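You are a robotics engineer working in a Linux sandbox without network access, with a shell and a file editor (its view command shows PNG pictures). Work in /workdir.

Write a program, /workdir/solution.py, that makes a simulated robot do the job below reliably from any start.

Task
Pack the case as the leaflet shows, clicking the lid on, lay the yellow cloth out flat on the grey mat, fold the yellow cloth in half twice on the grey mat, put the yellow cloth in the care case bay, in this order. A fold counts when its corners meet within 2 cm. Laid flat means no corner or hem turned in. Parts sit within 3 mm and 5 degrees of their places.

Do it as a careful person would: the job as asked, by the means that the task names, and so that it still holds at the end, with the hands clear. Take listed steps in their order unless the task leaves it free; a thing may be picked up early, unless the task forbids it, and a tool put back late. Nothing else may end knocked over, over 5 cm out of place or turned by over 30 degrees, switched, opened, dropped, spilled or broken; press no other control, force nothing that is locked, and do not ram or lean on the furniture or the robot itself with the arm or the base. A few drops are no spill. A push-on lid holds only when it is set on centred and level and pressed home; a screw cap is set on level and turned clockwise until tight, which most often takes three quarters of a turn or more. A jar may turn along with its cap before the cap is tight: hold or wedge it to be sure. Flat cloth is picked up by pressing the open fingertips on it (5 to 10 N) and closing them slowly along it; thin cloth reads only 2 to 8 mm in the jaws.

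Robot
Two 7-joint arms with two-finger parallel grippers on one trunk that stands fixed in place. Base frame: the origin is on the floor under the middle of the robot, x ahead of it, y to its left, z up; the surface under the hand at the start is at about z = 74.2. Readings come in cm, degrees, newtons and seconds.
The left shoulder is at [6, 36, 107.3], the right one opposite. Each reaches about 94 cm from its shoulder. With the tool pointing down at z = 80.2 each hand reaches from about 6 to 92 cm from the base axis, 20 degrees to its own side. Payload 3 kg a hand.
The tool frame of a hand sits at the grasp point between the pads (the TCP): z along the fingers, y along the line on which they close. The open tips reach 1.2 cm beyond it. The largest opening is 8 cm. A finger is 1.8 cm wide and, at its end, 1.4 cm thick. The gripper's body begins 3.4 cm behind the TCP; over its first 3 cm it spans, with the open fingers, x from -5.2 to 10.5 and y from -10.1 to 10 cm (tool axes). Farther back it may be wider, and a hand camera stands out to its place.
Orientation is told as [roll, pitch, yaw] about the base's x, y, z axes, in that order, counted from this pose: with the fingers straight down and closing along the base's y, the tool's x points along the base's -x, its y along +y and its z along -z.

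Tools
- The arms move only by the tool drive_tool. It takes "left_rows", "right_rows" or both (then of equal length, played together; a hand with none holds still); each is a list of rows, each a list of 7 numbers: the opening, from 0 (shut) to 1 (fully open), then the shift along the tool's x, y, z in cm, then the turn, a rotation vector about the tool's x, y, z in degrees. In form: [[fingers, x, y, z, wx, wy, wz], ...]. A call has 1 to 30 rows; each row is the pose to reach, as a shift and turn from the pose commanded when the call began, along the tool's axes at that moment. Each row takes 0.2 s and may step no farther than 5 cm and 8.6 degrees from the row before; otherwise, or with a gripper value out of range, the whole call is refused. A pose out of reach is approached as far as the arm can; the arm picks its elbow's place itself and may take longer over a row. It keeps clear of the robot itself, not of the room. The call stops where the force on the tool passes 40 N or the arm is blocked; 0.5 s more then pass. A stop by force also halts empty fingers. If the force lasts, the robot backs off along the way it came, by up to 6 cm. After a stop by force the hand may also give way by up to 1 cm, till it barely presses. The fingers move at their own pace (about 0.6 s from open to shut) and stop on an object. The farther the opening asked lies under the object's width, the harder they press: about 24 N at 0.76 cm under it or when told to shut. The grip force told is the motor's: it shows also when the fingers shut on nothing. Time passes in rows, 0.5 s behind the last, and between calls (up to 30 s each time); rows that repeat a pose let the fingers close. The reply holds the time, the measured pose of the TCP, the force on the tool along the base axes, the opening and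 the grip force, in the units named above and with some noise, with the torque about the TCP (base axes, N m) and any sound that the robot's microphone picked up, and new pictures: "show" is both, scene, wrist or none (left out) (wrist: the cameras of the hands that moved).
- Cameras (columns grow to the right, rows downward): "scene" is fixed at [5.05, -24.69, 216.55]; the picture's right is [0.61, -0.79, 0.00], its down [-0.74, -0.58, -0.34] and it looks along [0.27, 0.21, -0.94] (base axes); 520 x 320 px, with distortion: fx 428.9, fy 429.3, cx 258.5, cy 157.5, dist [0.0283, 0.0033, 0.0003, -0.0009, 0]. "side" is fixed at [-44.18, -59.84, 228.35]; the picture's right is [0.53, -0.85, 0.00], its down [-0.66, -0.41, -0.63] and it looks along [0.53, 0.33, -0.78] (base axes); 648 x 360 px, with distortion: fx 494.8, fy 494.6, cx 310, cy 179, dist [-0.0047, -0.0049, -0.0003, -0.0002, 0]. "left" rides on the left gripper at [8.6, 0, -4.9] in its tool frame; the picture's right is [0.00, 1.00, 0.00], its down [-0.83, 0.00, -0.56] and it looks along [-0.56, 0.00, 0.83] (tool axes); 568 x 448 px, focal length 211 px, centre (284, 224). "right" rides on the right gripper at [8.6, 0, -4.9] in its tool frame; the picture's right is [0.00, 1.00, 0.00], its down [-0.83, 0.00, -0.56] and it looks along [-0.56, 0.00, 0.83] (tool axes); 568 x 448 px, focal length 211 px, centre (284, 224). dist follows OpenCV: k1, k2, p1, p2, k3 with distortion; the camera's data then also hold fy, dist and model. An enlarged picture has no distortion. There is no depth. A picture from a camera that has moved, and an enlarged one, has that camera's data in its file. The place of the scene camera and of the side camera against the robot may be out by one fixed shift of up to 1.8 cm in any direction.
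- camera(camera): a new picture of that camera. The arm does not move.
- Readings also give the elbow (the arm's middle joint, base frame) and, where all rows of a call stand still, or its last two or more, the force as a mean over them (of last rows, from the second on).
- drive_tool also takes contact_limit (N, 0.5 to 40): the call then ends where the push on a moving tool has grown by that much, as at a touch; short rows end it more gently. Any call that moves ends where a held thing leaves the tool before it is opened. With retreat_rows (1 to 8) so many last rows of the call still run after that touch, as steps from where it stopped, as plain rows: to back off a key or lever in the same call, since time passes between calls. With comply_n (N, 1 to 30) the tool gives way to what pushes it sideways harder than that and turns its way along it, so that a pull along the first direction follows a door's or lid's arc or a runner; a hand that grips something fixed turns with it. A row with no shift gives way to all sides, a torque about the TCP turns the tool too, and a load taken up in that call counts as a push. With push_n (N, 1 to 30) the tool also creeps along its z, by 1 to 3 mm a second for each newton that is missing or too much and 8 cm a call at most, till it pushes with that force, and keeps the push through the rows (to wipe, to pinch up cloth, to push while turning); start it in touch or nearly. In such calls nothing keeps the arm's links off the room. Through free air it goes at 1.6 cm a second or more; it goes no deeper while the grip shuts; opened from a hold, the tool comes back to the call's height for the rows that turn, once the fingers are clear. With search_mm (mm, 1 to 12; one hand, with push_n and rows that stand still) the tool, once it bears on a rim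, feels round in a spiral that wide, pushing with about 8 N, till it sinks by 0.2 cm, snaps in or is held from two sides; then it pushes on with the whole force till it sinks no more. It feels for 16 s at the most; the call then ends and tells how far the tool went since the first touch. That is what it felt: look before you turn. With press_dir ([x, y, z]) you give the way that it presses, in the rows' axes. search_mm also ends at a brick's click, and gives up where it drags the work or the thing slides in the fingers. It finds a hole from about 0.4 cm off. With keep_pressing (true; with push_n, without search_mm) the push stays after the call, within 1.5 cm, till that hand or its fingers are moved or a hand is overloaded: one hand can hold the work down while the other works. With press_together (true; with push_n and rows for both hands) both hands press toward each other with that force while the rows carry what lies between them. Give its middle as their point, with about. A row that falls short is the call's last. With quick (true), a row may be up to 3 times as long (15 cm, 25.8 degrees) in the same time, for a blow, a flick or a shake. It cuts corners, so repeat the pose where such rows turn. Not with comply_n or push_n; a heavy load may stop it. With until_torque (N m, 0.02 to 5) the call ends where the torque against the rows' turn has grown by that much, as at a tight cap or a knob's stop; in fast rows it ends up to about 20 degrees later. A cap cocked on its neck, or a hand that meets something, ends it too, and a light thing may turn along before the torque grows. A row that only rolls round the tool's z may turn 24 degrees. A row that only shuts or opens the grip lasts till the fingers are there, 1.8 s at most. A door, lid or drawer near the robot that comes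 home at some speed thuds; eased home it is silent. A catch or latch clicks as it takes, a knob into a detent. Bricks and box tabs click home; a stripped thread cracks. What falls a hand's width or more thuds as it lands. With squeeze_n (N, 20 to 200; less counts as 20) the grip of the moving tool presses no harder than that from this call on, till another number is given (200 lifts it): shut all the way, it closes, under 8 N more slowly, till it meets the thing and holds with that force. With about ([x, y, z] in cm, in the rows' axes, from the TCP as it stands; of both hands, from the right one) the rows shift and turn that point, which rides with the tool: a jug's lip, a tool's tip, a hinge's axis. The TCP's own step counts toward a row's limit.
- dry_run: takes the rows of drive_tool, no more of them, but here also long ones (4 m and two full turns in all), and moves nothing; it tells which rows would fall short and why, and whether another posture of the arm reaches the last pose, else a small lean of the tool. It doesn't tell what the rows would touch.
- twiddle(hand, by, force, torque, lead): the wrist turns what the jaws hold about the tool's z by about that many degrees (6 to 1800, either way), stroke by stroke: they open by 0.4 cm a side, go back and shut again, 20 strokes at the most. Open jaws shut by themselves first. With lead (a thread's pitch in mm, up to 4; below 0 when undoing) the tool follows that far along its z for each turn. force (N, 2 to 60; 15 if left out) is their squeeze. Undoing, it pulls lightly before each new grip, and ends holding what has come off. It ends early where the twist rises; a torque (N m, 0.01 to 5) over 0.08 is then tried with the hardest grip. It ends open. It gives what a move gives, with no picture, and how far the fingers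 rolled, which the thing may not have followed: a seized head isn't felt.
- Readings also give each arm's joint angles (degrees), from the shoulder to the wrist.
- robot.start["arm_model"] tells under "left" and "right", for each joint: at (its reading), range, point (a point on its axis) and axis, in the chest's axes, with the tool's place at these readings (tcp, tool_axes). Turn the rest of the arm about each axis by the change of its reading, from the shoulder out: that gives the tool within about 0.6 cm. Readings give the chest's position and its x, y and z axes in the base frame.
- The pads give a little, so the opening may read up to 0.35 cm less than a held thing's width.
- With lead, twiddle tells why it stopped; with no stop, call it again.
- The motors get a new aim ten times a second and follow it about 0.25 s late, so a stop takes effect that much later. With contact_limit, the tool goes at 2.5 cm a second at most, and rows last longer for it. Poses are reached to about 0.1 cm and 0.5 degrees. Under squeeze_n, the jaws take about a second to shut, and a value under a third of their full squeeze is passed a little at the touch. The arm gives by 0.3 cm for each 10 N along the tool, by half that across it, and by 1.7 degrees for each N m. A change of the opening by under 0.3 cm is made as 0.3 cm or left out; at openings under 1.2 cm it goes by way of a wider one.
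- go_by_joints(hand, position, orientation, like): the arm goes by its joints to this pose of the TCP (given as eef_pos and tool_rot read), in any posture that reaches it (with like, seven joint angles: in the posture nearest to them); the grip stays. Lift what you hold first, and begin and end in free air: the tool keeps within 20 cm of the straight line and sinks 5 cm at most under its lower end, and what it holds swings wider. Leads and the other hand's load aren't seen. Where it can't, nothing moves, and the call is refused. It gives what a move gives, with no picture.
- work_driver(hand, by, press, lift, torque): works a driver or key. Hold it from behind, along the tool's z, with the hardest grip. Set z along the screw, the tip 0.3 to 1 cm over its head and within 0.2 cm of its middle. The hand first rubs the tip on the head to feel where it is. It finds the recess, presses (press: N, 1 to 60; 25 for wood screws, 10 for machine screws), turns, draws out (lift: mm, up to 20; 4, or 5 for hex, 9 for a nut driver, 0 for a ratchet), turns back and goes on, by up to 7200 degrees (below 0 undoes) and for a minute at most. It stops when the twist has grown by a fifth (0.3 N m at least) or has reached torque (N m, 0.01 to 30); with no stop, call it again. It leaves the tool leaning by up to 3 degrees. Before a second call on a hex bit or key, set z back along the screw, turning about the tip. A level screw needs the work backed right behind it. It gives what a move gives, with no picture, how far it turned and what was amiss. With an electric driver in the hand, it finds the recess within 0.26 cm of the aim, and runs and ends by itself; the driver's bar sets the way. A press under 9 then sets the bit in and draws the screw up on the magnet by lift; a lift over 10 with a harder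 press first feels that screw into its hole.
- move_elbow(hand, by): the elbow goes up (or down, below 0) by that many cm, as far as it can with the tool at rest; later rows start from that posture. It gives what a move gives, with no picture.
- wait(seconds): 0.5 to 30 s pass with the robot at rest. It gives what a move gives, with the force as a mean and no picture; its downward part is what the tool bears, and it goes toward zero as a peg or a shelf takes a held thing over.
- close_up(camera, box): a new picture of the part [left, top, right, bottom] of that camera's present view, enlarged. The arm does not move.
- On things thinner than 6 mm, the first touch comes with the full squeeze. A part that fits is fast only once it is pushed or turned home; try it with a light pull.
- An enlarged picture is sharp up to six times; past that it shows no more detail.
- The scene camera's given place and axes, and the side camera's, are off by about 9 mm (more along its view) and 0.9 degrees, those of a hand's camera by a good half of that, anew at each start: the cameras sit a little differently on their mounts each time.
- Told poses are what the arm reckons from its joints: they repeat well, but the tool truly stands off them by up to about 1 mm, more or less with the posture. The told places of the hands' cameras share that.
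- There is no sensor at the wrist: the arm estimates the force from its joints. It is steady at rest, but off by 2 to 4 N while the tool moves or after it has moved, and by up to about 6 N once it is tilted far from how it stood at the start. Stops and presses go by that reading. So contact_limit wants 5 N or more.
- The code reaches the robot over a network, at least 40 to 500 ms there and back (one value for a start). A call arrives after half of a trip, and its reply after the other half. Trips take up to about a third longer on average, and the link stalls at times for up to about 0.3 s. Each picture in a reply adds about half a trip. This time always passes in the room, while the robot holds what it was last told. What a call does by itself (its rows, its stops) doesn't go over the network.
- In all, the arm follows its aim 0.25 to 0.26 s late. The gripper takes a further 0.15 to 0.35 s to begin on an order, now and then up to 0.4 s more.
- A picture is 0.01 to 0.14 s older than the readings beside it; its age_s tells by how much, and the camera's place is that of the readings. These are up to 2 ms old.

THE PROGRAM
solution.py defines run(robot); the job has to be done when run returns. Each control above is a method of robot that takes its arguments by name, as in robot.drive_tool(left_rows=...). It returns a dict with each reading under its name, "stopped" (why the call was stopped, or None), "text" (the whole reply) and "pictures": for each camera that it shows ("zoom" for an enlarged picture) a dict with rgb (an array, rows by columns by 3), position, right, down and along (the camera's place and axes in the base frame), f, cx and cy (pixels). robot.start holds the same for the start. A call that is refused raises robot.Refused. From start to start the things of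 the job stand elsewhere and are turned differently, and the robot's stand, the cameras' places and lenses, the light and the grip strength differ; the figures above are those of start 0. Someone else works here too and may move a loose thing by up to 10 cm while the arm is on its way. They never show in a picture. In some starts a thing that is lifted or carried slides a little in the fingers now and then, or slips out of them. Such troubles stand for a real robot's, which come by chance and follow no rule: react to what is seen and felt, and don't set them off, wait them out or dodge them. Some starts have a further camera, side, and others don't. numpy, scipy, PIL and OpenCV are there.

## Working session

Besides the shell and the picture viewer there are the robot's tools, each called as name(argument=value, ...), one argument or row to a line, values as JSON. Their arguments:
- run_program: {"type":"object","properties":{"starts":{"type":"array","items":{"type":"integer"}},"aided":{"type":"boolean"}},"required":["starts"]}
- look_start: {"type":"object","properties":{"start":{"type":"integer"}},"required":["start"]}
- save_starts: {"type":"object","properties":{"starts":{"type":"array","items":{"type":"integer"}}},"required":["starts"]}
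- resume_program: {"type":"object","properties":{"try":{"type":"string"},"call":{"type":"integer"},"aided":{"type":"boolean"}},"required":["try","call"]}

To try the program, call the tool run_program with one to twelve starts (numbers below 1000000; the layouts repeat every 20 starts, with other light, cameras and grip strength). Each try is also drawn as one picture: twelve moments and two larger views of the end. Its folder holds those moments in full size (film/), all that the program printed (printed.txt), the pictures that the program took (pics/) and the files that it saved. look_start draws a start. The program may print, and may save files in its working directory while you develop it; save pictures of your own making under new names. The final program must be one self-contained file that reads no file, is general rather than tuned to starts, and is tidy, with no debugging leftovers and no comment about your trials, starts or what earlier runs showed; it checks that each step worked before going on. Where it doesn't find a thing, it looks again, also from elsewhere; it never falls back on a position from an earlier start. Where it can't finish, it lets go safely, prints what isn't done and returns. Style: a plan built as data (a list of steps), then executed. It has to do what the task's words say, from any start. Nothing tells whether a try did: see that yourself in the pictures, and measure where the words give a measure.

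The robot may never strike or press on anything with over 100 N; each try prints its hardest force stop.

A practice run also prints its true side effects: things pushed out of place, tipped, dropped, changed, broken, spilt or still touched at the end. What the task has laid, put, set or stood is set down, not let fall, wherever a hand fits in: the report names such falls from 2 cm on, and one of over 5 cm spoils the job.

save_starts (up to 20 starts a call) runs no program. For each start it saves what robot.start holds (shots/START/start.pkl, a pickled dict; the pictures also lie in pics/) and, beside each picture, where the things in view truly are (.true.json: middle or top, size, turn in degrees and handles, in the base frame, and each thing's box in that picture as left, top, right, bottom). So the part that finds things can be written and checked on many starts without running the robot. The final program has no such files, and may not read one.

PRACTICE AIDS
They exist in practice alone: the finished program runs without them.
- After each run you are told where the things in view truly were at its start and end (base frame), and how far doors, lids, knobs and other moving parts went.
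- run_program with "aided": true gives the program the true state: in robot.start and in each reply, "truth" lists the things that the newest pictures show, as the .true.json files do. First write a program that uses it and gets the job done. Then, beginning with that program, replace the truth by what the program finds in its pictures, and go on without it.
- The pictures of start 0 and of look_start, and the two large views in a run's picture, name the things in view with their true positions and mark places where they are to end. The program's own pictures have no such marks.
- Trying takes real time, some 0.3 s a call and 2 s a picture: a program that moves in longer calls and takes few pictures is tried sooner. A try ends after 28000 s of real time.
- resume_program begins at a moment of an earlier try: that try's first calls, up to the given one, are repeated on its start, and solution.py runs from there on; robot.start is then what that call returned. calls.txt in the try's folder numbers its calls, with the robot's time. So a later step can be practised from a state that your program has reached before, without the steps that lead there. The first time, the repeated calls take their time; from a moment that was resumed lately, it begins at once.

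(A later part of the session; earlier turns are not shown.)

```bash
cd /workdir && cat src/s80_fold.py && cat src/s90_plan.py
```

```text
# ---------------------------------------------------------------- the job: folding and stowing the cloth

SPLAY = {"left": 28.0, "right": 13.0}   # for the second fold the hands lean outward, and press with the heels of their fingertips
COVER = {"left": 0.05, "right": -0.35}  # how far these stand within the strip's edges; the folded edge spreads when pressed


class Folder:
    """Folds the cloth by lifting it along its middle line and laying it down with both halves trailing."""

    def __init__(self, draper):
        self.draper, self.bench, self.rig = draper, draper.bench, draper.rig

    def measure(self, size, less, more, fill):
        """The cloth's outline, which has to be a full rectangle of about this size along x and y."""
        outline = self.draper.survey(max(size) / 2 + 6)
        excess = outline.size() - size
        dims(outline, "measure")
        note("   excess", excess, outline.area / np.prod(outline.size()))
        if not (outline.whole and -less < excess.min() and excess.max() < more and outline.area > fill * np.prod(outline.size())):
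            raise Trouble("the corners of the cloth do not meet")
        return outline

    def carry(self, stations, step):
        """Takes the cloth through these stations in one sweep."""
        self.rig.move({hand: [station[hand] for station in stations] for hand in stations[0]}, step=step, smooth=True, rest=2)
        if not self.draper.holds():
            raise Trouble("the cloth slipped out of the fingers")

    def hoist(self, height, splay):
        """The station straight above the hands."""
        return {hand: self.draper.aloft(hand, self.rig.pose(hand)[:2], height, self.rig.pose(hand)[3], splay[hand]) for hand in HANDS}

    def topple(self, way, by, opening):
        """Loosens the pinched ridge, tips it over along `way` so that the fold lies flat, and lets go."""
        hands = list(self.bench.holding)
        self.rig.close_along(hands, [0.9] * 3)
        self.rig.move({hand: [self.rig.pose(hand) + pose(by * way, 0.0)] for hand in hands}, step=1.0, smooth=True, rest=2)
        cloth_note("   toppled")
        self.draper.release(opening=opening)

    def fold_line(self, end, way, yaws, splay):
        """Gives `station(short, height)`: the hands' poses with the line between them that far short of `end`."""
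        apart = (self.rig.pose("left") - self.rig.pose("right"))[:2]
        offset = left_of(way) * np.sign(apart @ left_of(way)) * np.linalg.norm(apart) / 2
        self.draper.last_seen = end - way * CLOTH_SIDE / 4
        return lambda short, height: {
            hand: self.draper.aloft(hand, end - short * way + SIDE[hand] * offset, height, yaws[hand], splay[hand])
            for hand in HANDS}

    def fold_once(self):
        """Folds the flat cloth to a strip that runs along x, open to the left."""
        draper, outline = self.draper, self.draper.outline
        near_right, far_right, far_left, near_left = (corner.xy for corner in outline.corners())
        touches = {}
        for hand, ends in (("left", near_right + near_left), ("right", far_right + far_left)):
            edge, inward = outline.edge(ends / 2)
            touches[hand] = draper.touching(hand, edge + 1.3 * inward, wrap(bearing(inward), 180))
        if not draper.pinch(touches):
            draper.unpinch()
            raise Trouble("the cloth could not be pinched")
        level = dict.fromkeys(HANDS, 0.0)
        station = self.fold_line(self.bench.mat.world(0.0, -2.5), heading(-90), level, level)
        if not (draper.carry(station(CLOTH_SIDE / 3, 10.0)) and draper.drape(station, CLOTH_SIDE / 2)):
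            raise Trouble("the cloth slipped out of the fingers")
        cloth_note("   laid")
        draper.release()
        draper.step_aside(HANDS)
        self.measure([CLOTH_SIDE, CLOTH_SIDE / 2], 0.8, 1.5, 0.9)

    def edge_from_close(self, hand, xy, inward):
        """The exact place of the strip's edge next to xy, and the picture that shows it."""
        z = self.bench.mat_top + 0.15
        picture = self.bench.view(hand, at(xy, z), 13, bearing(inward), 10, 6, straight_down=True)
        show_top(picture, xy, 'edge', 5)
        return Outline(picture, xy, z, 8).edge(xy)[0], picture

    def bare_lower_hem(self, hem, inward, enough):
        """Fingertips drag only the layer that they touch, so the upper hem is slid a little off the lower one."""
        draper = self.draper
        spring, bared, shift = 0.3, 0.0, 0.0
        for attempt in range(4):
            before, (hem, picture) = hem, self.edge_from_close("left", hem, inward)
            seen = bared_width(picture, hem, inward, self.bench.mat_top + 0.15)
            bared = max(bared + shift - spring - (hem - before) @ inward, 0.0) if seen is None else seen
            if not attempt and seen is None:
                bared = 0.0
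            cloth_note("   bared %.2f %.2f" % (shift, bared))
            if bared > enough or attempt == 3:
                break
            shift, start = enough + 0.2 - bared + spring + 0.25 * (not bared), hem + (2.6 + bared) * inward
            draper.slide({"left": draper.touching("left", start, bearing(inward))}, {"left": start + shift * inward}, opening=GATHER)
        return hem

    def pinch_strip(self, outline):
        """Pinches both layers at either end of the strip's short middle line."""
        draper = self.draper
        near_right, far_right, far_left, near_left = (corner.xy for corner in outline.corners())
        near, far = (outline.edge(ends / 2, 5.0)[0] for ends in (near_right + near_left, far_right + far_left))
        aside = CLOTH_SIDE / 4 * left_of(unit(far - near))
        (hem, inward), (back, across) = (outline.edge((near + far) / 2 + side * aside) for side in (1, -1))
        for enough in (0.58, 0.95):
            hem = self.bare_lower_hem(hem, inward, enough)
            back, _ = self.edge_from_close("right", back, across)
            draper.step_aside(["right"])
            touches = {}
            for hand, edge, way in (("left", hem, inward), ("right", back, across)):
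                slant = np.radians(SPLAY[hand])
                heel = 0.9 * np.cos(slant) - TIP * np.sin(slant)
                touches[hand] = draper.touching(hand, edge + (COVER[hand] + heel) * way, bearing(way), -SPLAY[hand])
            if draper.pinch(touches, least={"left": 0.26}):
                return
            draper.unpinch()
            draper.step_aside(HANDS)
        raise Trouble("the strip could not be pinched")

    def fold_again(self):
        """Folds the strip to a packet that is open toward the robot and to the left."""
        self.pinch_strip(self.draper.outline)
        x, y = self.bench.mat.origin
        ahead, aside = self.rig.shoulder["right"]
        end = np.clip(x + 4, 52, ahead + np.sqrt((REACH - 1.5) ** 2 - (y + 7 - aside) ** 2) - 3.0)
        station = self.fold_line(np.array([end, y + 7]), heading(0), {"left": -90, "right": 90}, SPLAY)
        hang, drag = 14.5, min(8.0, end - 47)
        self.carry([self.hoist(hang + 4, SPLAY)], 2.0)
        self.carry([station(hang + drag, hang + 4)], 2.5)
        cloth_note("   hung")
        self.carry([station(hang * (1 - np.sin(angle)) + drag * (1 - 2 * angle / np.pi), 2.4 + (hang - 2.4) * np.cos(angle))
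                    for angle in np.radians(np.arange(0, 91, 15))], 2.0)
        cloth_note("   laid")
        self.topple(heading(0), 3.0, 4.0)
        self.measure([CLOTH_SIDE / 2] * 2, 1.0, 1.2, 0.945)

    def pinch_spine(self, outline):
        """Pinches all four layers at the middle of the second fold. Gives the bearing in which that edge faces, or None.

        The inner finger draws the top layer away from the fold, which then curls up instead of buckling.
        """
        opening = 3.5
        _, far_right, far_left, _ = (corner.xy for corner in outline.corners())
        edge, inward = outline.edge((far_right + far_left) / 2)
        touch = self.draper.touching("right", edge + 1.25 * inward, self.rig.wrist_yaw("right", edge, bearing(inward) - 90))
        if self.draper.pinch({"right": tilted(touch, left_of(inward), -3.0)}, opening, 1.6 * inward, 5, {"right": 0.22}):
            return bearing(left_of(far_right - far_left))
        self.draper.release(["right"], opening)
        return None

    def tow(self, facing):
        """Draws the packet round over the mat, across the wall of the case and into the bay, always spine first."""
        case, start = self.bench.case, self.rig.pose("right")
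        entry = case.yaw - 90

        def bend(xy, first, last, radius):
            centre = xy + radius * heading(first + 90)
            return [(centre - radius * heading(way + 90), way) for way in np.linspace(first, last, int(abs(last - first) / 10) + 2)]

        def station(xy, way):
            height = np.interp(case.local(xy)[1], [-4.5, 2, 8, 15, 23], [2.8, 5.6, 7.5, 7.5, 2.4])
            return {"right": self.draper.aloft("right", xy, height, start[3] + way - facing)}

        across = entry - 62
        about = bend(start[:2], facing, across, -4.0)
        excess = case.local(bend(about[-1][0], across, entry, 6.0)[-1][0])[0] - BAY_MIDDLE
        back = bend(about[-1][0] + max(excess, 0) / np.sin(np.radians(entry - across)) * heading(across), across, entry, 6.0)
        inside = [(case.world(BAY_MIDDLE, left), entry) for left in np.linspace(case.local(back[-1][0])[1], -4.5, 13)[1:]]
        for leg in (about, back, inside):
            self.draper.last_seen = leg[-1][0] - 6 * heading(leg[-1][1])
            self.carry([station(*place) for place in leg], 1.5)
            cloth_note("   towed")
        self.topple(heading(entry), 2.0, 2.0)

    def stow(self):
        """Puts the packet into the bay, and sees that it lies there as it was folded."""
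        self.bench.follow_case()
        for _ in range(3):
            facing = self.pinch_spine(self.measure([CLOTH_SIDE / 2] * 2, 1.2, 1.5, 0.92))
            if facing is not None:
                break
        else:
            raise Trouble("the folded cloth could not be pinched")
        self.tow(facing)
        ahead, left = self.bench.case.local(self.measure([CLOTH_SIDE / 2] * 2, 1.4, 1.6, 0.91).points).T
        note("in bay", ahead.min(), ahead.max(), left.min(), left.max())
        if ahead.min() < -CASE_LENGTH / 2 or ahead.max() > RACK_EDGE + 0.5 or np.abs(left).max() > CASE_WIDTH / 2:
            raise Trouble("the cloth does not lie within the bay")


# ---------------------------------------------------------------- the plan

SETBACKS_ALLOWED = 6


@dataclass
class Step:
    """One step of the job. Its action checks its own result and raises Trouble if that is not right."""
    goal: str
    action: Callable
    back_to: str = None  # the goal of the step from which the work is then taken up again


def make_plan(bench):
    packer, draper = Packer(bench), Draper(bench)
    spreader, folder = Spreader(draper), Folder(draper)
    find_parts, lay_flat = "find the parts", "lay the cloth out flat on the mat"
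    return [
        Step("find the mat and calibrate the cameras", bench.get_bearings),
        Step("find the case", bench.locate_case),
        Step(find_parts, packer.take_stock, find_parts),
        *(Step(f"pack the {part.name}", partial(packer.pack, part), find_parts) for part in PARTS),
        Step(lay_flat, spreader.spread, lay_flat),
        Step("fold the cloth in half", folder.fold_once, lay_flat),
        Step("fold the cloth in half again", folder.fold_again, lay_flat),
        Step("put the cloth in the bay", folder.stow, lay_flat),
    ]


def run(robot):
    bench = Bench(robot)
    plan = make_plan(bench)
    goals = [step.goal for step in plan]
    index, setbacks = 0, 0
    while index < len(plan):
        step = plan[index]
        try:
            step.action()
            note("DONE", step.goal); dev_step(bench, step)
            index += 1
        except (Trouble, robot.Refused) as trouble:
            print(f"Could not {step.goal}: {trouble}.")
            note("TROUBLE", step.goal, trouble)
            setbacks += 1
            if step.back_to is None or setbacks > SETBACKS_ALLOWED:
                break
            index = goals.index(step.back_to)
    bench.let_go()
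    print("Not done: " + "; ".join(goals[index:]) + "." if goals[index:] else "The job is done.")
```

```bash
cd /workdir && cat src/s70_spread.py
```

```text
# ---------------------------------------------------------------- the job: laying the cloth out flat

INSET = 2.4  # how far from its tip a corner is pinched
# Ways to pinch a corner: (inset, opening, turn of the jaws from closing along the diagonal).
PINCHES = ((INSET, GATHER, 0.0), (3.0, 4.4, -45.0), (3.0, 4.6, 0.0), (3.4, 4.6, -90.0), (3.0, 4.4, 45.0))
ROOM_FOR_TWO = -21.0  # right of this y, the left hand does not fit in before the right one
ABREAST = 21.5        # how far apart the hands keep when they work side by side


@dataclass
class Hem:
    """A side of the cloth's outline: its end for each hand, the way along x that it faces when held, and its flaw."""
    ends: dict
    way: int
    flaw: float

    @property
    def askew(self):
        return wrap(bearing(self.ends["left"].xy - self.ends["right"].xy) - 90)

    def outward(self, hand):
        """The bearing in which this hand's corner points."""
        return self.askew + bearing([self.way, SIDE[hand]])


class Spreader:
    """Opens the cloth up and lays it out on the mat.

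    Cloth that is drawn over the table trails its farthest corner, flat and alone. That gives one corner;
    held there and near the opposite one, it trails a neighbouring one. Held by two neighbours, it is laid out and smoothed.
    """

    def __init__(self, draper):
        self.draper, self.bench, self.rig = draper, draper.bench, draper.rig
        self.chance = np.random.default_rng(0)
        self.setbacks = 0
        self.twist = {"left": -90.0, "right": 90.0}  # each hand's yaw less the bearing in which the held corner points

    @property
    def middle(self):
        """Where the middle of the flat cloth belongs: on the mat, a little away from the case."""
        return self.bench.mat.world(0.0, 1.2)

    @property
    def open_ground(self):
        """A place beside the case and before the leaflet that both hands reach well."""
        x, y = self.bench.mat.origin
        return np.array([np.clip(50, x - 10, x + 4), np.clip(-2, y + 10, y + 20)])

    # judging

    def lies_flat(self, outline):
        """Whether the outline is a square on the mat, with whole corners and straight hems."""
        corners = outline.corners()
        pairs = list(zip(corners, corners[1:] + corners[:1]))
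        sides = [np.linalg.norm(a.xy - b.xy) for a, b in pairs]
        bends = [outline.bend(a, b) for a, b in pairs]
        out = np.abs(self.bench.mat.local([corner.xy for corner in corners])).max()
        note("flat?", outline.area, np.array(sides), np.array([c.flaw for c in corners]), np.array(bends), out)
        return (outline.whole and outline.area > 0.98 * CLOTH_SIDE ** 2 and min(sides) > CLOTH_SIDE - 1.5
                and max(corner.flaw for corner in corners) < 2 and max(bends) < 1 and out < MAT_SIDE / 2 - 0.1
                and not any(depth for way in (1, -1) for depth in self.tucks(outline, way).values()))

    @staticmethod
    def hems(outline):
        """The right, far, left and near side. One that is straight and of full length, with a clean corner, has little flaw."""
        corners, hems = outline.corners(), []
        for first, second in zip(corners, corners[1:] + corners[:1]):
            way = 1 if (second.xy - first.xy) @ heading(135) > 0 else -1
            right, left = (first, second)[::way]
            flaw = (min(first.flaw, second.flaw) + max(first.flaw, second.flaw) / 5 + outline.bend(first, second) / 3
                    + abs(np.linalg.norm(first.xy - second.xy) - CLOTH_SIDE + 1) / 6)
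            hems.append(Hem({"left": left, "right": right}, way, flaw))
        return hems

    def can_take(self, hem):
        left, right = (hem.ends[hand].xy[1] for hand in HANDS)
        return (np.linalg.norm(hem.ends["left"].xy - hem.ends["right"].xy) > ABREAST + 1
                and (left > right + 15 or left > max(right - 7, ROOM_FOR_TWO))
                and all(self.pinches(hand, hem.ends[hand].xy, hem.outward(hand)) for hand in HANDS))

    @staticmethod
    def tucks(outline, way):
        """How deep along x something seems to be turned in at the far (1) or near (-1) end, on each hand's side."""
        lack = CLOTH_SIDE - outline.size()[0]
        shorts = {hand: outline.apex(np.array([way, SIDE[hand]]))[1] for hand in HANDS}
        note("   tucks", way, lack, np.array(list(shorts.values())))
        return {hand: max(lack * (lack > 0.7), 1.5 * short * (short > 0.95)) for hand, short in shorts.items()}

    def curls(self, outline):
        """The corners that fall short as seen from outside, as those do that stand up: (hand, place, shortfall)."""
        z, found = self.bench.mat_top + 0.15, []
        for hand, way in (("right", -1), ("right", 1), ("left", 1), ("left", -1)):
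            signs = np.array([way, SIDE[hand]])
            guess, _ = outline.apex(signs)
            picture = self.bench.view(hand, at(guess, z), 24, -90 * SIDE[hand], 0, 10)
            apex, short = Outline(picture, guess, z, 11).apex(signs, Frame(guess, outline.box().yaw))
            if short > 0.9: show_top(picture, apex, 'ear %.1f' % short, 8, marks=[apex])
            note("curl", apex, short, true_corner(apex))
            if short > 1.2:
                found.append((hand, apex, short))
        return found

    # steps

    def pinches(self, hand, tip, outward, later=None):
        """The ways in which the hand can pinch a tip that points along the bearing `outward`: (pose, opening).

        The jaws stand so that the wrist is at ease when the tip points along the bearing `later`.
        """
        later = 70 * SIDE[hand] if later is None else later
        at_ease = self.rig.easy_yaw(hand, self.middle + [0, 12 * SIDE[hand]])
        ways = []
        for inset, opening, swing in PINCHES:
            xy = tip - inset * heading(outward)
            twists = sorted((SIDE[hand] * swing + side for side in (-90, 90)), key=lambda twist: abs(wrap(later + twist - at_ease)))
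            yaws = self.rig.wrist_yaw(hand, xy, outward + np.array(twists))
            ways += [(self.draper.touching(hand, xy, yaw), opening) for yaw in yaws if self.draper.can_touch(hand, xy, yaw)][:1]
        return [way for way in ways if not self.draper.straddles(*way)] or ways

    def take(self, hand, tip, outward, later=None, skip=0, on_outline=True):
        """Pinches the cloth by a tip. Flat cloth may slide under a finger, so it tries one way after the other."""
        for attempt in range(skip, 4 + skip):
            ways = self.pinches(hand, tip, outward, later)
            if not ways:
                break
            touch, opening = ways[attempt % len(ways)]
            self.twist[hand] = touch[3] - outward
            note("   take", hand, wrap(self.twist[hand]), true_corner(tip))
            if self.draper.pinch({hand: touch}, opening):
                return True
            self.draper.release([hand], 2.0)
            if on_outline:
                tip = self.find_again(hand, tip, outward)
        return False

    def find_again(self, hand, tip, outward):
        """Where a tip lies after a pinch has shifted it, as the hand above it sees it."""
        z = self.bench.floor_at(tip) + 0.3
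        try:
            points = Outline(self.rig.look(hand, at(tip, z), 9), tip, z, 10).points
        except Trouble:
            return tip
        near = points[np.linalg.norm(points - tip, axis=1) < 4.0]
        return near[np.argmax(near @ heading(outward))] if len(near) else tip

    def take_likeliest_corner(self, outline):
        """Pinches the tip of the heap that looks most like a corner, with the left hand if that reaches it."""
        tips = [(min(tip.flaw, 3.0), tip.xy, bearing(-tip.inward)) for tip in outline.tips()] + [(4.0, outline.centre, 0.0)]
        choices = [(flaw + self.chance.uniform(0, 1.5 * self.setbacks) + 10 * (hand == "right"), hand, xy, outward)
                   for flaw, xy, outward in tips for hand in HANDS if self.pinches(hand, xy, outward)]
        if not choices:
            raise Trouble("the cloth lies out of reach")
        return self.take(*min(choices, key=lambda choice: choice[0])[1:], skip=1)

    def yaw_for(self, hand, xy, outward):
        """The yaw at which the held corner points along the bearing `outward`, or else against it."""
        yaw = self.rig.wrist_yaw(hand, xy, outward + self.twist[hand])
        return yaw if abs(yaw - self.rig.easy_yaw(hand, xy)) < 130 else self.rig.wrist_yaw(hand, xy, yaw, 180)

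    def trail_out(self, hand):
        """Hangs the cloth from one hand and lays it along the open ground, toward the left."""
        draper = self.draper
        end = self.open_ground + [0, 24 if hand == "left" else 20]
        yaw = self.yaw_for(hand, end, 90.0) if hand == "left" else 60.0
        self.bench.give_room(hand, end - [0, 45 * (hand == "left")])
        start = self.rig.pose(hand)
        draper.last_seen = start[:2]
        if not draper.carry({hand: draper.aloft(hand, start[:2], max(start[2] - self.bench.mat_top, 30), start[3])}):
            return False
        draper.last_seen = self.open_ground + [0, 10]
        return (draper.drape(lambda short, height: {hand: draper.aloft(hand, end - [0, short], height, yaw)}, 40, 5, 4.0)
                and draper.carry({hand: draper.aloft(hand, end - [0, 2.5], 3.5, yaw, 20.0 * (hand == "left"))}))

    @staticmethod
    def trailing_corner(outline, way):
        """The point that reaches farthest along the bearing `way`, and the bearing in which it points."""
        tip = outline.tip(int(np.argmax(outline.points @ heading(way))))
        note("trailing", tip.xy, tip.angle, tip.crooked, true_corner(tip.xy))
        return tip.xy, way + np.clip(wrap(bearing(-tip.inward) - way), -50, 50)

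    def look_behind(self, expected, yaw):
        """The outline of the trailing end, as the free right hand sees it; None if there is no cloth."""
        try:
            return self.draper.outline_from("right", expected, 27, 17, yaw)
        except Trouble:
            return None

    def take_across(self):
        """With the cloth in one hand: gets a corner into the left hand, and a hem near the opposite corner into the right."""
        draper, rig = self.draper, self.rig
        for _ in range(4):
            hand, = self.bench.holding
            if not self.trail_out(hand):
                return False
            outline = self.look_behind(self.open_ground - [0, 11], 30) if hand == "left" else None
            if outline:
                corner, outward = self.trailing_corner(outline, -90)
                note("   length", np.linalg.norm(corner - rig.pose("left")[:2]))
                if 28.7 < np.linalg.norm(corner - rig.pose("left")[:2]) < 37:
                    hems = [outline.edge(outline.stretch(outline.nearest(corner), way, way)[0], 2.5) for way in (-6.5, 6.5)]
                    hem, inward = max(hems, key=lambda side: side[1][1])
                    outward += wrap(bearing(-inward) - outward) / 2
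                    return self.take("right", hem + 1.6 * inward + INSET * heading(outward), outward, on_outline=False)
            draper.release()
            if not self.take("left", *self.trailing_corner(draper.survey(), -90)):
                return False
        return False

    def take_neighbour(self):
        """Lays the cloth down toward the robot, and moves the right hand's hold to the corner that then trails."""
        draper, rig = self.draper, self.rig
        span = np.linalg.norm((rig.pose("left") - rig.pose("right"))[:2]) + 0.5
        end = np.array([max(self.bench.mat.origin[0] - 16, 33), self.open_ground[1]])
        if not self.lay(end, -1, span, 25.0, 3.0, 0.0):
            return False
        draper.release(["right"])
        if not draper.carry({"left": draper.aloft("left", rig.pose("left")[:2] + [1.0, -1.0], 3.0, rig.pose("left")[3], 12.0)}):
            return False
        outline = self.look_behind(end + [19, -3], 45)
        if not outline:
            return False
        corner, outward = self.trailing_corner(outline, 0)
        note("   apart", np.linalg.norm(corner - rig.pose("left")[:2]))
        return 19 < np.linalg.norm(corner - rig.pose("left")[:2]) < 30 and self.take("right", corner, outward, skip=1)

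    def lay(self, end, way, span, length, drag, toe):
        """Hangs the cloth between both hands, turns it to face along x and lays it down, the hands ending beside `end`.

        `toe` is how far the held corners point ahead rather than sideways.
        """
        draper, splay = self.draper, 7.0
        now = {hand: self.rig.pose(hand) for hand in HANDS}
        ends = {hand: end + [0, SIDE[hand] * span / 2] for hand in HANDS}
        yaws = {hand: self.yaw_for(hand, ends[hand], SIDE[hand] * (90 - toe * way)) for hand in HANDS}
        middle, askew = (now["left"] + now["right"])[:2] / 2, wrap(bearing(now["left"] - now["right"]) - 90)

        def turned(part):
            centre = middle + part * (end - [way * (length + drag - 2.2), 0] - middle)
            return {hand: draper.aloft(hand, centre + SIDE[hand] * span / 2 * heading(90 + (1 - part) * askew),
                                       18 + np.sqrt(part) * (length - 14.5), now[hand][3] + part * (yaws[hand] - now[hand][3]), splay)
                    for hand in HANDS}

        def station(short, height):
            return {hand: draper.aloft(hand, ends[hand] - [way * short, 0], height, yaws[hand], splay) for hand in HANDS}

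        draper.last_seen = end - [way * length / 2, 0]
        parts = np.linspace(0, 1, 1 + int(abs(askew) / 30), endpoint=False)
        return draper.carry(*map(turned, parts)) and draper.drape(station, length, drag)

    def lay_out(self, middle, way, span):
        """Lays the cloth, held by two neighbouring corners, out around this place."""
        return self.lay(middle + [13.0 * way, 0], way, span, CLOTH_SIDE - 2.0, 4.5, 45.0)

    def open_up(self, outline):
        """From any heap to the cloth lying roughly open, where both hands get at all its hems. False if a step fails."""
        return (self.take_likeliest_corner(outline) and self.take_across() and self.take_neighbour()
                and self.lay_out(np.maximum(self.middle, [0, ROOM_FOR_TWO + 13.5]), 1, 22.7))

    def lay_again(self, hem):
        """Takes the cloth by the corners of one hem and lays it out on the mat."""
        if not all(self.take(hand, hem.ends[hand].xy, hem.outward(hand), bearing([hem.way, SIDE[hand]])) for hand in HANDS):
            return False
        span = np.linalg.norm((self.rig.pose("left") - self.rig.pose("right"))[:2])
        return self.lay_out(self.middle, hem.way, max(span - 0.5, 22.0))

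    def draw(self, starts, ends):
        """Draws the cloth over the mat with the tips of both shut hands."""
        pitch = {hand: max((self.rig.lean(hand, xy[hand], 0.0) for xy in (starts, ends)), key=abs) for hand in HANDS}
        self.draper.slide({hand: self.draper.touching(hand, starts[hand], 0.0, pitch[hand]) for hand in HANDS}, ends)

    def smooth(self, outline, way, beyond=0.0):
        """Draws the far (1) or near (-1) corners apart, and to `beyond` past their places. The other end unrolls behind."""
        inset, tips = 1.9, self.hems(outline)[2 - way].ends
        lack = max(ABREAST + 2 * inset - (tips["left"].xy - tips["right"].xy)[1], 0) / 2
        starts, ends = {}, {}
        for hand in HANDS:
            starts[hand] = tips[hand].xy - [way * (inset + lack), SIDE[hand] * (inset - lack)]
            ends[hand] = self.middle + [way * (CLOTH_SIDE / 2 - inset + beyond), SIDE[hand] * (CLOTH_SIDE / 2 - inset + 0.3)]
            ends[hand][0] = way * max(way * ends[hand][0], way * starts[hand][0] + 1.0)
        self.draw(starts, ends)
        self.draper.last_seen = self.middle

    def comb(self, outline, way):
        """Slides one end of the cloth out over the mat's edge and back. The edge combs out what is tucked under there."""
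        box, half = outline.box(), outline.size() / 2
        starts, ends = {}, {}
        for hand, depth in self.tucks(outline, way).items():
            starts[hand] = box.world(way * (half[0] - 6.5), SIDE[hand] * (half[1] - 2.4))
            goal = self.bench.mat.origin[0] + way * (MAT_SIDE / 2 + np.clip(depth + 1.2, 3.0, 4.7))
            ends[hand] = starts[hand] + [goal - box.world(way * half[0], SIDE[hand] * half[1])[0], 0]
        self.draw(starts, ends)
        cloth_note("   shoved")
        self.draper.last_seen = self.middle + [6 * way, 0]
        self.smooth(self.draper.survey(), -way)

    def uncurl(self, hand, apex, short, outward):
        """Sweeps a corner that stands up outward, and bends it back, with the jaws in line with its diagonal."""
        draper, rig, spot = self.draper, self.rig, apex - 1.5 * outward
        yaws = [yaw for yaw in rig.wrist_yaw(hand, apex, bearing(outward) + np.array([-90, 90])) if draper.can_touch(hand, spot, yaw)]
        if not yaws or short > 4.5:
            return
        yaw = min(yaws, key=lambda yaw: abs(yaw - rig.easy_yaw(hand, apex)))
        start, end = (draper.touching(hand, apex - inset * outward, yaw, rig.lean(hand, spot, yaw)) + pose((0, 0), 0.4)
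                      for inset in (3.6 + 2 * max(short, 1.7), 2.3))
        rig.opening[hand] = 3.4
        self.bench.give_room(hand, start)
        if self.bench.fly(hand, raised(start, self.bench.table + 5)):
            rig.go(hand, start, end, step=0.8, rest=1)
            rig.play({hand: [rig.pose(hand)] * 5}, push_n=4)
            rig.close_along([hand], [*np.linspace(3.4, 1.3, 5), 0.7, 0.7, 0.7], push_n=7)
            rig.close_along([hand], [*np.linspace(1.3, 3.6, 5), 3.6, 3.6], push_n=7)
            draper.rise([hand], 6.0, step=2.5)

    def put_down(self):
        """After a step that failed: lays down what is still held, and lets go."""
        if len(self.bench.holding) == 1 and self.rig.pose(*self.bench.holding)[2] > self.bench.table + 6:
            self.trail_out(*self.bench.holding)
        self.draper.release()

    def finish(self):
        """Smooths cloth that lies roughly open on the mat. True once it lies flat."""
        way, smoothed, uncurled, combed = 0, 0, 0, []
        while True:
            outline = self.draper.survey()
            share = outline.area / CLOTH_SIDE ** 2
            _, far, _, near = hems = self.hems(outline)
            cloth_note("spread"); note("   hem", np.array([h.flaw for h in hems]), share, smoothed, uncurled)
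            if (share < min(0.82 + 0.03 * smoothed, 0.87) or abs(outline.box().yaw) > 20
                    or (np.abs(outline.centre - self.middle) > [8, 4]).any()):
                return False
            if smoothed > 1:
                ends = [end for end in (way, -way) if combed.count(end) <= uncurled and any(self.tucks(outline, end).values())]
                if ends and len(combed) < 4:
                    note("comb", ends[0])
                    self.comb(outline, ends[0])
                    way, combed = -ends[0], combed + ends[:1]
                    continue
                curls = self.curls(outline) if share > 0.95 else []
                if not curls and self.lies_flat(outline):
                    return True
                if curls and uncurled < 2:
                    for hand, apex, short in curls:
                        self.uncurl(hand, apex, short, unit(apex - outline.centre))
                        cloth_note("   uncurled")
                    uncurled += 1
                    continue
            if smoothed == 4:
                return False
            way = -way or min(far, near, key=lambda hem: hem.flaw).way
            self.smooth(outline, way, 3.0 * (smoothed % 2 == 0))
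            smoothed += 1

    def spread(self):
        """Lays the cloth out flat on the mat."""
        laid_again, self.setbacks = 0, 0
        for _ in range(9):
            self.put_down()
            if self.finish():
                return
            outline = self.draper.outline
            narrow = outline.size()[1] < min(outline.size()[0], CLOTH_SIDE - 0.7) and outline.area > 0.87 * CLOTH_SIDE ** 2
            hems = [hem for hem in self.hems(outline) if hem.flaw < 2.4 and self.can_take(hem)]
            if hems and outline.area > 0.5 * CLOTH_SIDE ** 2 and laid_again < 3:
                hem = min(hems, key=lambda hem: hem.flaw + abs(hem.askew) / (-60 if narrow else 200))
                note("lay again", hem.askew, hem.way, hem.flaw, narrow)
                laid_again, done = laid_again + 1, self.lay_again(hem)
            else:
                note("open up")
                laid_again, done = 0, self.open_up(outline)
                self.setbacks += 1
            if not done: note("step failed")
        raise Trouble("the cloth could not be laid out flat")
```

```bash
cd /workdir && cat src/s40_rig.py
```

```text
# ---------------------------------------------------------------- the arms

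TIP = 1.2                                       # the fingertips reach this far beyond the TCP
CAMERA_PLACE = np.array([8.6, 0.0, -4.9])       # in tool axes
CAMERA_AXES = np.array([[0.0, -0.83, -0.56], [1.0, 0.0, 0.0], [0.0, -0.56, 0.83]])
PICTURE_SIZE = np.array([568, 448])
FOCAL_LENGTH = 211.0
NEAREST, REACH = 31.5, 76.0                     # from the shoulder, on the level, with the fingers down
WRIST = 20.7                                    # from the TCP back to the wrist
SIDE = {"left": 1, "right": -1}
OTHER = {"left": "right", "right": "left"}


def pose(xy, z, yaw=0.0, pitch=0.0, roll=0.0):
    return np.array([xy[0], xy[1], z, yaw, pitch, roll], float)


def raised(place, z):
    return np.r_[place[:2], z, place[3:]]


class Rig:
    """Both arms and their cameras. A pose is [x, y, z, yaw, pitch, roll] of the TCP."""

    def __init__(self, robot):
        self.robot = robot
        self.state = robot.start
        chest = np.array(self.state["chest position"])
        self.shoulder = {h: (chest + self.state["arm_model"][h]["point"][1])[:2] for h in HANDS}
        self.shoulder_height = chest[2]
        self.opening = {h: 8.0 for h in HANDS}
        self.mount = {h: np.zeros(6) for h in HANDS}
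        self.grey = {h: np.full(3, 120.0) for h in HANDS}
        self.heard = []

    # readings

    def pose(self, hand):
        roll, pitch, yaw = self.state[hand + "_tool_rot"]
        position = self.state[hand + "_eef_pos"]
        return pose(position, position[2], self.wrist_yaw(hand, position, yaw), pitch, roll)

    def width(self, hand):
        return self.state[hand + "_width"]

    def force(self, hand):
        return np.array(self.state[hand + "_contact_force"])

    def stretch(self, hand, xy):
        return np.linalg.norm(np.asarray(xy)[..., :2] - self.shoulder[hand], axis=-1)

    def easy_yaw(self, hand, xy):
        """The yaw in the middle of the wrist's range."""
        return bearing(np.asarray(xy[:2]) - self.shoulder[hand]) - 45 * SIDE[hand]

    def wrist_yaw(self, hand, xy, yaw, period=360.0):
        """Of the yaws that equal this one up to `period`, the one nearest the middle of the wrist's range."""
        middle = self.easy_yaw(hand, xy)
        return middle + wrap(yaw - middle, period)

    def lean(self, hand, xy, yaw):
        """The least pitch at which the hand reaches this place with this yaw; 90 if none does."""
        distance = self.stretch(hand, xy)
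        shift = np.clip(distance, NEAREST, REACH) - distance
        outward = heading(yaw) @ unit(np.asarray(xy[:2]) - self.shoulder[hand])
        return float(np.degrees(np.arcsin(shift / WRIST / outward))) if abs(shift) < WRIST * abs(outward) else 90.0 * bool(shift)

    # moves

    def play(self, tracks, **options):
        """Drives the hands through these poses, one per row. Returns why it stopped early, or None."""
        base = {hand: self.pose(hand) for hand in tracks}
        done, total, crowded = 0, len(next(iter(tracks.values()))), 0
        while done < total:
            count = min(30, total - done)
            for hand, track in tracks.items():
                turned = np.linalg.norm(np.array(track[done:done + count])[:, 3:] - base[hand][3:], axis=1)
                count = min(count, max(1, int(np.argmax(np.r_[turned, np.inf] > 120))))
            rows = {}
            for hand, track in tracks.items():
                axes = attitude(*base[hand][3:])
                rows[hand + "_rows"] = [
                    [self.opening[hand] / 8, *((p[:3] - base[hand][:3]) @ axes).tolist(),
                     *Rotation.from_matrix(axes.T @ attitude(*p[3:])).as_rotvec(degrees=True).tolist()]
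                    for p in track[done:done + count]]
                base[hand] = track[done + count - 1]
            self.state = self.robot.drive_tool(**rows, **options)
            if self.state.get("heard"):
                self.heard.append(str(self.state["heard"]))
            stopped = self.state["stopped"] or next((text for key, text in self.state.items() if "out of reach" in key), None)
            if not stopped:
                done += count
                continue
            if "would meet the other arm" not in stopped or crowded == 5:
                return stopped
            note("   crowded", stopped[:90], [self.state[h + "_elbow"] for h in HANDS])
            crowded += 1
            self.part_elbows()
            note("   elbows", [self.state[h + "_elbow"] for h in HANDS])
            base = {hand: self.pose(hand) for hand in tracks}
            gaps = np.max([np.linalg.norm((np.array(track[done:done + count]) - base[hand]) / [5, 5, 5, 8.6, 8.6, 8.6], axis=1)
                           for hand, track in tracks.items()], 0)
            if gaps.min() > 0.95:
                return stopped
            done += int(np.argmin(gaps))
        return None

    def part_elbows(self):
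        """Swings an elbow that points toward the other arm up, and one that points away farther out."""
        for hand in HANDS:
            place = self.pose(hand)
            wrist = (place[:3] - WRIST * attitude(*place[3:])[:, 2])[:2]
            aside = (self.state[hand + "_elbow"][:2] - self.shoulder[hand]) @ left_of(unit(wrist - self.shoulder[hand]))
            if self.state[hand + "_elbow"][2] > self.shoulder_height or aside * SIDE[hand] < 0:
                self.state = self.robot.move_elbow(hand=hand, by=25 if aside * SIDE[hand] < -2 else -4)

    def move(self, paths, step=4.0, rest=0, smooth=False, **options):
        """Moves the hands together through their waypoints, by at most `step` cm a row, and rests for some rows."""
        paths = {hand: np.vstack([self.pose(hand), path]) for hand, path in paths.items()}
        legs = np.max([np.maximum(np.linalg.norm(np.diff(path[:, :3], axis=0), axis=1) / step,
                                  np.linalg.norm(np.diff(path[:, 3:], axis=0), axis=1) / 7.0)
                       for path in paths.values()], 0)
        if smooth:
            marks = np.r_[0, np.cumsum(legs + 1e-6)]
            ramp = np.arange(1, np.ceil(marks[-1]) + 4)
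            pace = np.minimum(1, np.minimum(ramp, ramp[::-1]) / 4)
            times = np.cumsum(pace) / pace.sum() * marks[-1]
        else:
            marks = np.r_[0, np.cumsum(np.maximum(1, np.ceil(legs - 0.02)))]
            times = np.arange(1, marks[-1] + 1)
        times = np.r_[times, [marks[-1]] * rest]
        return self.play({hand: np.stack([np.interp(times, marks, column) for column in path.T], 1)
                          for hand, path in paths.items()}, **options)

    def go(self, hand, *path, **options):
        return self.move({hand: path}, **options)

    def unwind(self, hand, target):
        """Goes by the joints to a pose in free air, into the posture with the elbow up."""
        azimuth = bearing(target[:2] - self.shoulder[hand])
        like = [-SIDE[hand] * azimuth, 0, 0, 125, 0, 55, SIDE[hand] * (target[3] - azimuth)]
        try:
            self.state = self.robot.go_by_joints(hand=hand, position=target[:3].tolist(),
                                                 orientation=target[:2:-1].tolist(), like=like)
        except self.robot.Refused:
            pass

    def twisted(self, hand):
        return abs(self.state[hand + "_joint angles"][4]) > 60

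    def settle(self, hand, target, tolerance=0.035):
        """Takes out what is left of the way to `target`."""
        for _ in range(3):
            gap = target - self.pose(hand)
            if np.linalg.norm(gap[:2]) < tolerance and abs(gap[2]) < 0.1 and np.abs(gap[4:]).max() < 0.35:
                break
            self.go(hand, target, rest=1)

    def set_opening(self, hands, opening, **options):
        for hand in hands:
            self.opening[hand] = float(np.clip(opening, 0, 8))
        return self.play({hand: [self.pose(hand)] * 2 for hand in hands}, **options)

    def close_along(self, hands, openings, anchor=(0.0, 0.0), **options):
        """Takes the fingers through these openings, one per row. The finger toward `anchor` keeps its place."""
        for _ in range(3):
            rows = {}
            for hand in hands:
                self.opening[hand] = float(openings[-1])
                drift = at(anchor, 0.0) @ attitude(*self.pose(hand)[3:]) / 2
                rows[hand + "_rows"] = [[float(opening) / 8, *((openings[0] - opening) * drift).tolist(), 0.0, 0.0, 0.0]
                                        for opening in openings]
            self.state = self.robot.drive_tool(**rows, **options)
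            width = max(self.width(hand) for hand in hands)
            if not self.state["stopped"] or width < openings[-1] + 0.7:
                break
            note("    close again", self.state["stopped"][:80], width)
            openings = [width] * 3 + [opening for opening in openings if opening < width]

    def lower(self, hand, z, step=0.25, limit=5.0):
        """Goes straight down to z, and tells whether something stopped it first."""
        return self.go(hand, raised(self.pose(hand), z), step=step, contact_limit=limit) is not None

    # cameras

    @staticmethod
    def viewpoint(target, distance, yaw, pitch, straight_down=False):
        """The pose that has the camera this far from `target`: facing it, or right above it."""
        tool = attitude(yaw, pitch)
        position = np.asarray(target) - tool @ CAMERA_PLACE + distance * (UP if straight_down else -tool @ CAMERA_AXES[:, 2])
        return pose(position, position[2], yaw, pitch)

    def look(self, hand, target=None, radius=None):
        """A picture, enlarged around `target` if one is given, with the hand itself blanked."""
        place = self.pose(hand)
        tool = attitude(*place[3:])
        if target is None:
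            data = self.robot.camera(camera=hand)["pictures"][hand]
        else:
            offset = ((np.asarray(target) - place[:3]) @ tool - CAMERA_PLACE) @ CAMERA_AXES
            depth = max(offset[2], 1.0)
            half = PICTURE_SIZE / PICTURE_SIZE[1] * np.clip(radius * FOCAL_LENGTH / depth, 38, PICTURE_SIZE[1] / 2)
            middle = np.clip(PICTURE_SIZE / 2 + FOCAL_LENGTH * offset[:2] / depth, half, PICTURE_SIZE - half)
            box = np.clip(np.r_[middle - half, middle + half].round(), 0, np.tile(PICTURE_SIZE, 2))
            data = self.robot.close_up(camera=hand, box=box.astype(int).tolist())["pictures"]["zoom"]
        picture = Picture(data, self.mount[hand], self.grey[hand])
        gap = self.width(hand) / 2
        margin = 0.8 if self.mount[hand].any() else 5.0
        for side in (1, -1):
            finger = np.r_[box_corners((-0.95, 0.95), (side * gap, side * (gap + 1.45)), (TIP, -1.0)),
                           box_corners((-1.1, 1.1), (side * (gap + 0.3), side * (gap + 2.8)), (-3.2, -4.4))]
            picture.hide(finger @ tool.T + place[:3], margin)
        picture.hide(box_corners((-3.2, 3.2), (-10.1, 10.1), (-3.4, -5.0)) @ tool.T + place[:3], margin)
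        return picture
```

```bash
cd /workdir && cat src/s00_head.py src/s45_bench.py && cat dev/sub.py dev/mk.sh && cat dev/g3.py && cat dev/full.py
```

```text
"""Pack a care case, then lay out, fold and stow its cloth, with two arms.

All lengths are in cm and all angles in degrees, in the robot's base frame.
The hand cameras are calibrated on the mat first; everything else is found in their pictures.
"""
from dataclasses import dataclass
from functools import partial
from typing import Callable

import cv2
import numpy as np
from scipy import ndimage, optimize
from scipy.spatial.transform import Rotation

HANDS = ("left", "right")
UP = np.array([0.0, 0.0, 1.0])


class Trouble(Exception):
    """A step cannot be completed."""


# ---------------------------------------------------------------- the job: getting one's bearings

CRUISE = 14.0  # height of the TCP over the table at which an empty hand passes over everything loose


class Bench:
    """What is known about the table, and the moves that all steps share."""

    def __init__(self, robot):
        self.rig = Rig(robot)
        self.table = None
        self.mat = None
        self.case = None
        self.feet = {}     # part -> where its foot stands
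        self.lying = {}    # part -> bearing from its top to its foot; `feet` then holds its grasp point
        self.packed = []
        self.holding = set()  # the hands that hold the cloth
        self.heap = np.zeros((0, 2))  # places that the loose cloth covers

    @property
    def mat_top(self):
        return self.table + MAT_THICKNESS

    def floor_at(self, xy, radius=0.0):
        if self.case and (np.abs(self.case.local(xy)) < [CASE_LENGTH / 2, CASE_WIDTH / 2]).all():
            return self.table + (CASE_RACK if self.case.local(xy)[0] > RACK_EDGE else CASE_FLOOR)
        return self.mat_top if np.abs(self.mat.local(xy)).max() < MAT_SIDE / 2 + radius else self.table

    def case_walls(self):
        """Places, half a cm apart, along the walls of the case and of its bay."""
        along, across = np.arange(-CASE_LENGTH / 2, CASE_LENGTH / 2, 0.5), np.arange(-CASE_WIDTH / 2, CASE_WIDTH / 2, 0.5)
        return np.concatenate([self.case.world(along, side * CASE_WIDTH / 2) for side in (1, -1)]
                              + [self.case.world(a, across) for a in (-CASE_LENGTH / 2, RACK_EDGE, CASE_LENGTH / 2)])

    def seat(self, part):
        """Where the part's foot belongs."""
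        if part is LID:
            return self.seat(TIN) + UP * (TIN.height + 0.35 - LID.height)
        return at(self.case.world(HOLE_ROW, HOLES[part][0]), self.table + CASE_FLOOR)

    def hand_for(self, xy):
        return "right" if self.rig.stretch("right", xy) < REACH else "left"

    def rest_pose(self, hand):
        return pose((40, 56 * SIDE[hand]), self.table + 32)

    def fly(self, hand, target, **options):
        """Takes an empty hand to `target`, up and over whatever is on the table."""
        start = self.rig.pose(hand)
        path = [target]
        if np.linalg.norm(start[:2] - target[:2]) > 1.5 or np.abs(start[3:] - target[3:]).max() > 10:
            level = self.table + CRUISE
            path = [raised(p, level) for p in (start, target) if p[2] < level - 0.3] + path
        stopped = self.rig.go(hand, *path, **options)
        if stopped or self.rig.twisted(hand):
            note("untwist", stopped, self.rig.state[hand + "_joint angles"])
            outward = unit(target[:2] - self.rig.shoulder[hand])
            if (self.rig.shoulder[hand][1] + 48 * outward[1] - self.rig.pose(OTHER[hand])[1]) * SIDE[hand] < 40:
                outward = heading(10 * SIDE[hand])
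            neutral = pose(self.rig.shoulder[hand] + 48 * outward, self.table + 30, target[3])
            self.rig.go(hand, raised(self.rig.pose(hand), neutral[2]), neutral)
            self.rig.unwind(hand, neutral)
            stopped = self.rig.go(hand, raised(target, max(target[2], self.table + CRUISE)), target, **options)
        return not stopped

    def park(self, hand):
        rest = self.rest_pose(hand)
        for _ in range(3):
            start = self.rig.pose(hand)
            if np.linalg.norm(start[:3] - rest[:3]) > 2:
                self.rig.go(hand, raised(start, max(start[2], self.table + CRUISE)), rest)

    def give_room(self, hand, xy):
        """Parks the other hand if it is free and near the place that this one is going to."""
        other = OTHER[hand]
        if other not in self.holding and (self.rig.pose(other)[1] - xy[1]) * SIDE[other] < 55:
            self.park(other)

    def view(self, hand, target, distance, yaw, pitch, radius, straight_down=False):
        """A picture of `target` from the given distance and direction, or from as near to that as the hand reaches."""
        place = self.rig.viewpoint(target, distance, yaw, pitch, straight_down)
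        outward = place[:2] + WRIST * np.sin(np.radians(pitch)) * heading(yaw) - self.rig.shoulder[hand]
        length = np.linalg.norm(outward)
        place[:2] += unit(outward) * (np.clip(length, NEAREST + 1, REACH - 2) - length)
        self.give_room(hand, place)
        self.fly(hand, place, rest=1)
        return self.rig.look(hand, target, radius)

    def get_bearings(self, table_guess=74.0):
        """Finds the mat, feels its height, calibrates both hand cameras on it and finds the case."""
        rig = self.rig
        self.table = table_guess
        rig.move({"left": [self.rest_pose("left")], "right": [pose((55, -24), self.table + 34, 0, 25)]}, rest=1)
        for xy in ((55, -24), (50, -5), (62, -14), (45, -38)):
            rig.go("right", pose(xy, self.table + 34, 0, 25), rest=1)
            survey = rig.look("right")
            self.mat = find_mat(survey, self.mat_top)
            if self.mat:
                break
        else:
            raise Trouble("the grey mat was not found")
        self.feel_mat()
        for hand in reversed(HANDS):
            self.calibrate_camera(hand)
        self.mat = find_mat(survey.remount(rig.mount["right"]), self.mat_top) or self.mat

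    def feel_mat(self):
        rig = self.rig
        spot = self.mat.world(-6.0, -4.0)
        self.fly("right", pose(spot, self.mat_top + TIP + 3))
        for _ in range(4):
            rig.lower("right", self.mat_top + TIP - 3, step=0.2, limit=6.0)
            touch = rig.pose("right")
            rig.play({"right": [touch] * 4}, push_n=5)
            if rig.force("right")[2] > 2:
                break
        else:
            raise Trouble("the mat was not felt")
        self.table = rig.pose("right")[2] - TIP - MAT_THICKNESS

    def calibrate_camera(self, hand):
        rig = self.rig
        target = at(self.mat.world(-3.0, 4.0 * SIDE[hand]), self.mat_top)
        views = [(34, 0, 26), (25, 25, 8), (25, -100, 12), (32, -70, 20), (28, -35, 30), (22, -50, 0)]
        pictures = []
        for distance, yaw, pitch in views:
            pictures.append(self.view(hand, target, distance, yaw * SIDE[hand], pitch, 17))
            if len(pictures) >= 4:
                mount, error = calibrate(pictures, self.mat, self.mat_top)
                if error < 0.05 and np.abs(mount).max() < 3:
                    rig.mount[hand] = mount
                    shown = Grid(target, 12, 1).view(pictures[0], self.mat_top)
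                    rig.grey[hand] = np.nanmedian(shown.reshape(-1, 3), 0)
                    return
        raise Trouble(f"the {hand} camera could not be calibrated on the mat")

    def locate_case(self):
        for ahead, left, yaw in ((-3, -24, 0), (0, -34, 20), (-8, -14, -20)):
            target = at(self.mat.world(ahead, left), self.table)
            case = find_case(self.view("right", target, 44, yaw, 22, 40), self.table)
            if case is None:
                continue
            row = at(case.world(HOLE_ROW, 0.0), self.table + CASE_RACK)
            if self.refit_case(self.view("right", row, 26, case.yaw, 22, 12), case, 2.0):
                return
        raise Trouble("the case was not found")

    def refit_case(self, picture, case, shift, standing=(), focus=0.0):
        """Takes the exact place of the case from its empty holes, if it lies within `shift` of `case`."""
        empty = [part for part in HOLES if part not in self.packed]
        if shift:
            case, _ = find_holes(picture, case, self.table, empty, shift, 4.5 if len(empty) > 1 else 0)
        case = fit_case(picture, case, self.table, empty, standing, focus)
        note("case", case, shift, "err", case and case.origin - where("pine care case")[:2])
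        if case:
            self.case = case
            self.feet.update({part: self.seat(part) for part in self.packed})
        return bool(case)

    def follow_case(self):
        """Looks whether the packed case has been shifted, and takes its new place if so."""
        picture = self.view("right", at(self.case.origin, self.table), 43, 0, 18, 30, straight_down=True)
        case = find_case_rim(picture, self.case, self.table)
        note("follow case", case, self.case)
        if case and np.linalg.norm(case.origin - self.case.origin) > 0.7:
            self.case = case
            self.feet.update({part: self.seat(part) for part in self.packed})

    def let_go(self):
        """Sets down whatever the hands still hold, and takes them clear of everything."""
        rig = self.rig
        for hand in HANDS:
            if rig.opening[hand] < rig.width(hand) - 0.1:
                rig.lower(hand, self.floor_at(rig.pose(hand)[:2]) + TIP + 1.0, step=0.5)
                rig.set_opening([hand], rig.width(hand) + 2.0)
        self.holding.clear()
        for hand in ("right", *HANDS):
            self.park(hand)

def sub(p,pairs):
    s=open(p).read()
    for a,b in pairs:
        if isinstance(a,tuple):
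            assert s.count(a[0])==1,(p,a[0],s.count(a[0]))
            i=s.index(a[0]); j=s.index(a[1],i+1) if a[1] else len(s); s=s[:i]+b+s[j:]
        else:
            assert s.count(a)==1,(p,a,s.count(a))
            s=s.replace(a,b)
    open(p,'w').write(s)
#!/bin/bash
# development build: sources + logging + an experiment's run()
cd /workdir; cat src/s[0-8]*.py dev/devhead.py dev/chead.py $1 > solution.py; python3 -m py_compile solution.py; date
TRY='103_start62'
def run(robot):
    bench=restore(robot); dr=Draper(bench); sp=Spreader(dr); dr.last_seen=sp.middle; fo=Folder(dr)
    dr.release()
    ok=sp.finish(); note('finish',ok); cloth_note('FLAT')
    try:
        if ok: fo.fold_once(); fo.fold_again(); fo.stow(); note('DONE')
    except Trouble as e: note('TROUBLE',e)
    bench.let_go()
CAP=[1e9]
def dev_step(bench,step):
    if step.goal.endswith('brush'):
        pickle.dump({'table':bench.table,'mat':bench.mat.__dict__,'case':bench.case.__dict__,'mount':bench.rig.mount,'grey':bench.rig.grey},open('bench.pkl','wb'))
        note('PACKED'); CAP[0]=bench.rig.state['clock']+LIMIT
    elif 'cloth' in step.goal: cloth_note('STATE')
    if 'flat' in step.goal: note('FLAT size'); CAP[0]=max(CAP[0],bench.rig.state['clock']+300)
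_fin=Spreader.finish
def _f(self):
    if self.rig.state['clock']>CAP[0] or self.rig.state['clock']>HARD: raise Trouble('time cap')
    return _fin(self)
Spreader.finish=_f
LIMIT=750; HARD=1250
```

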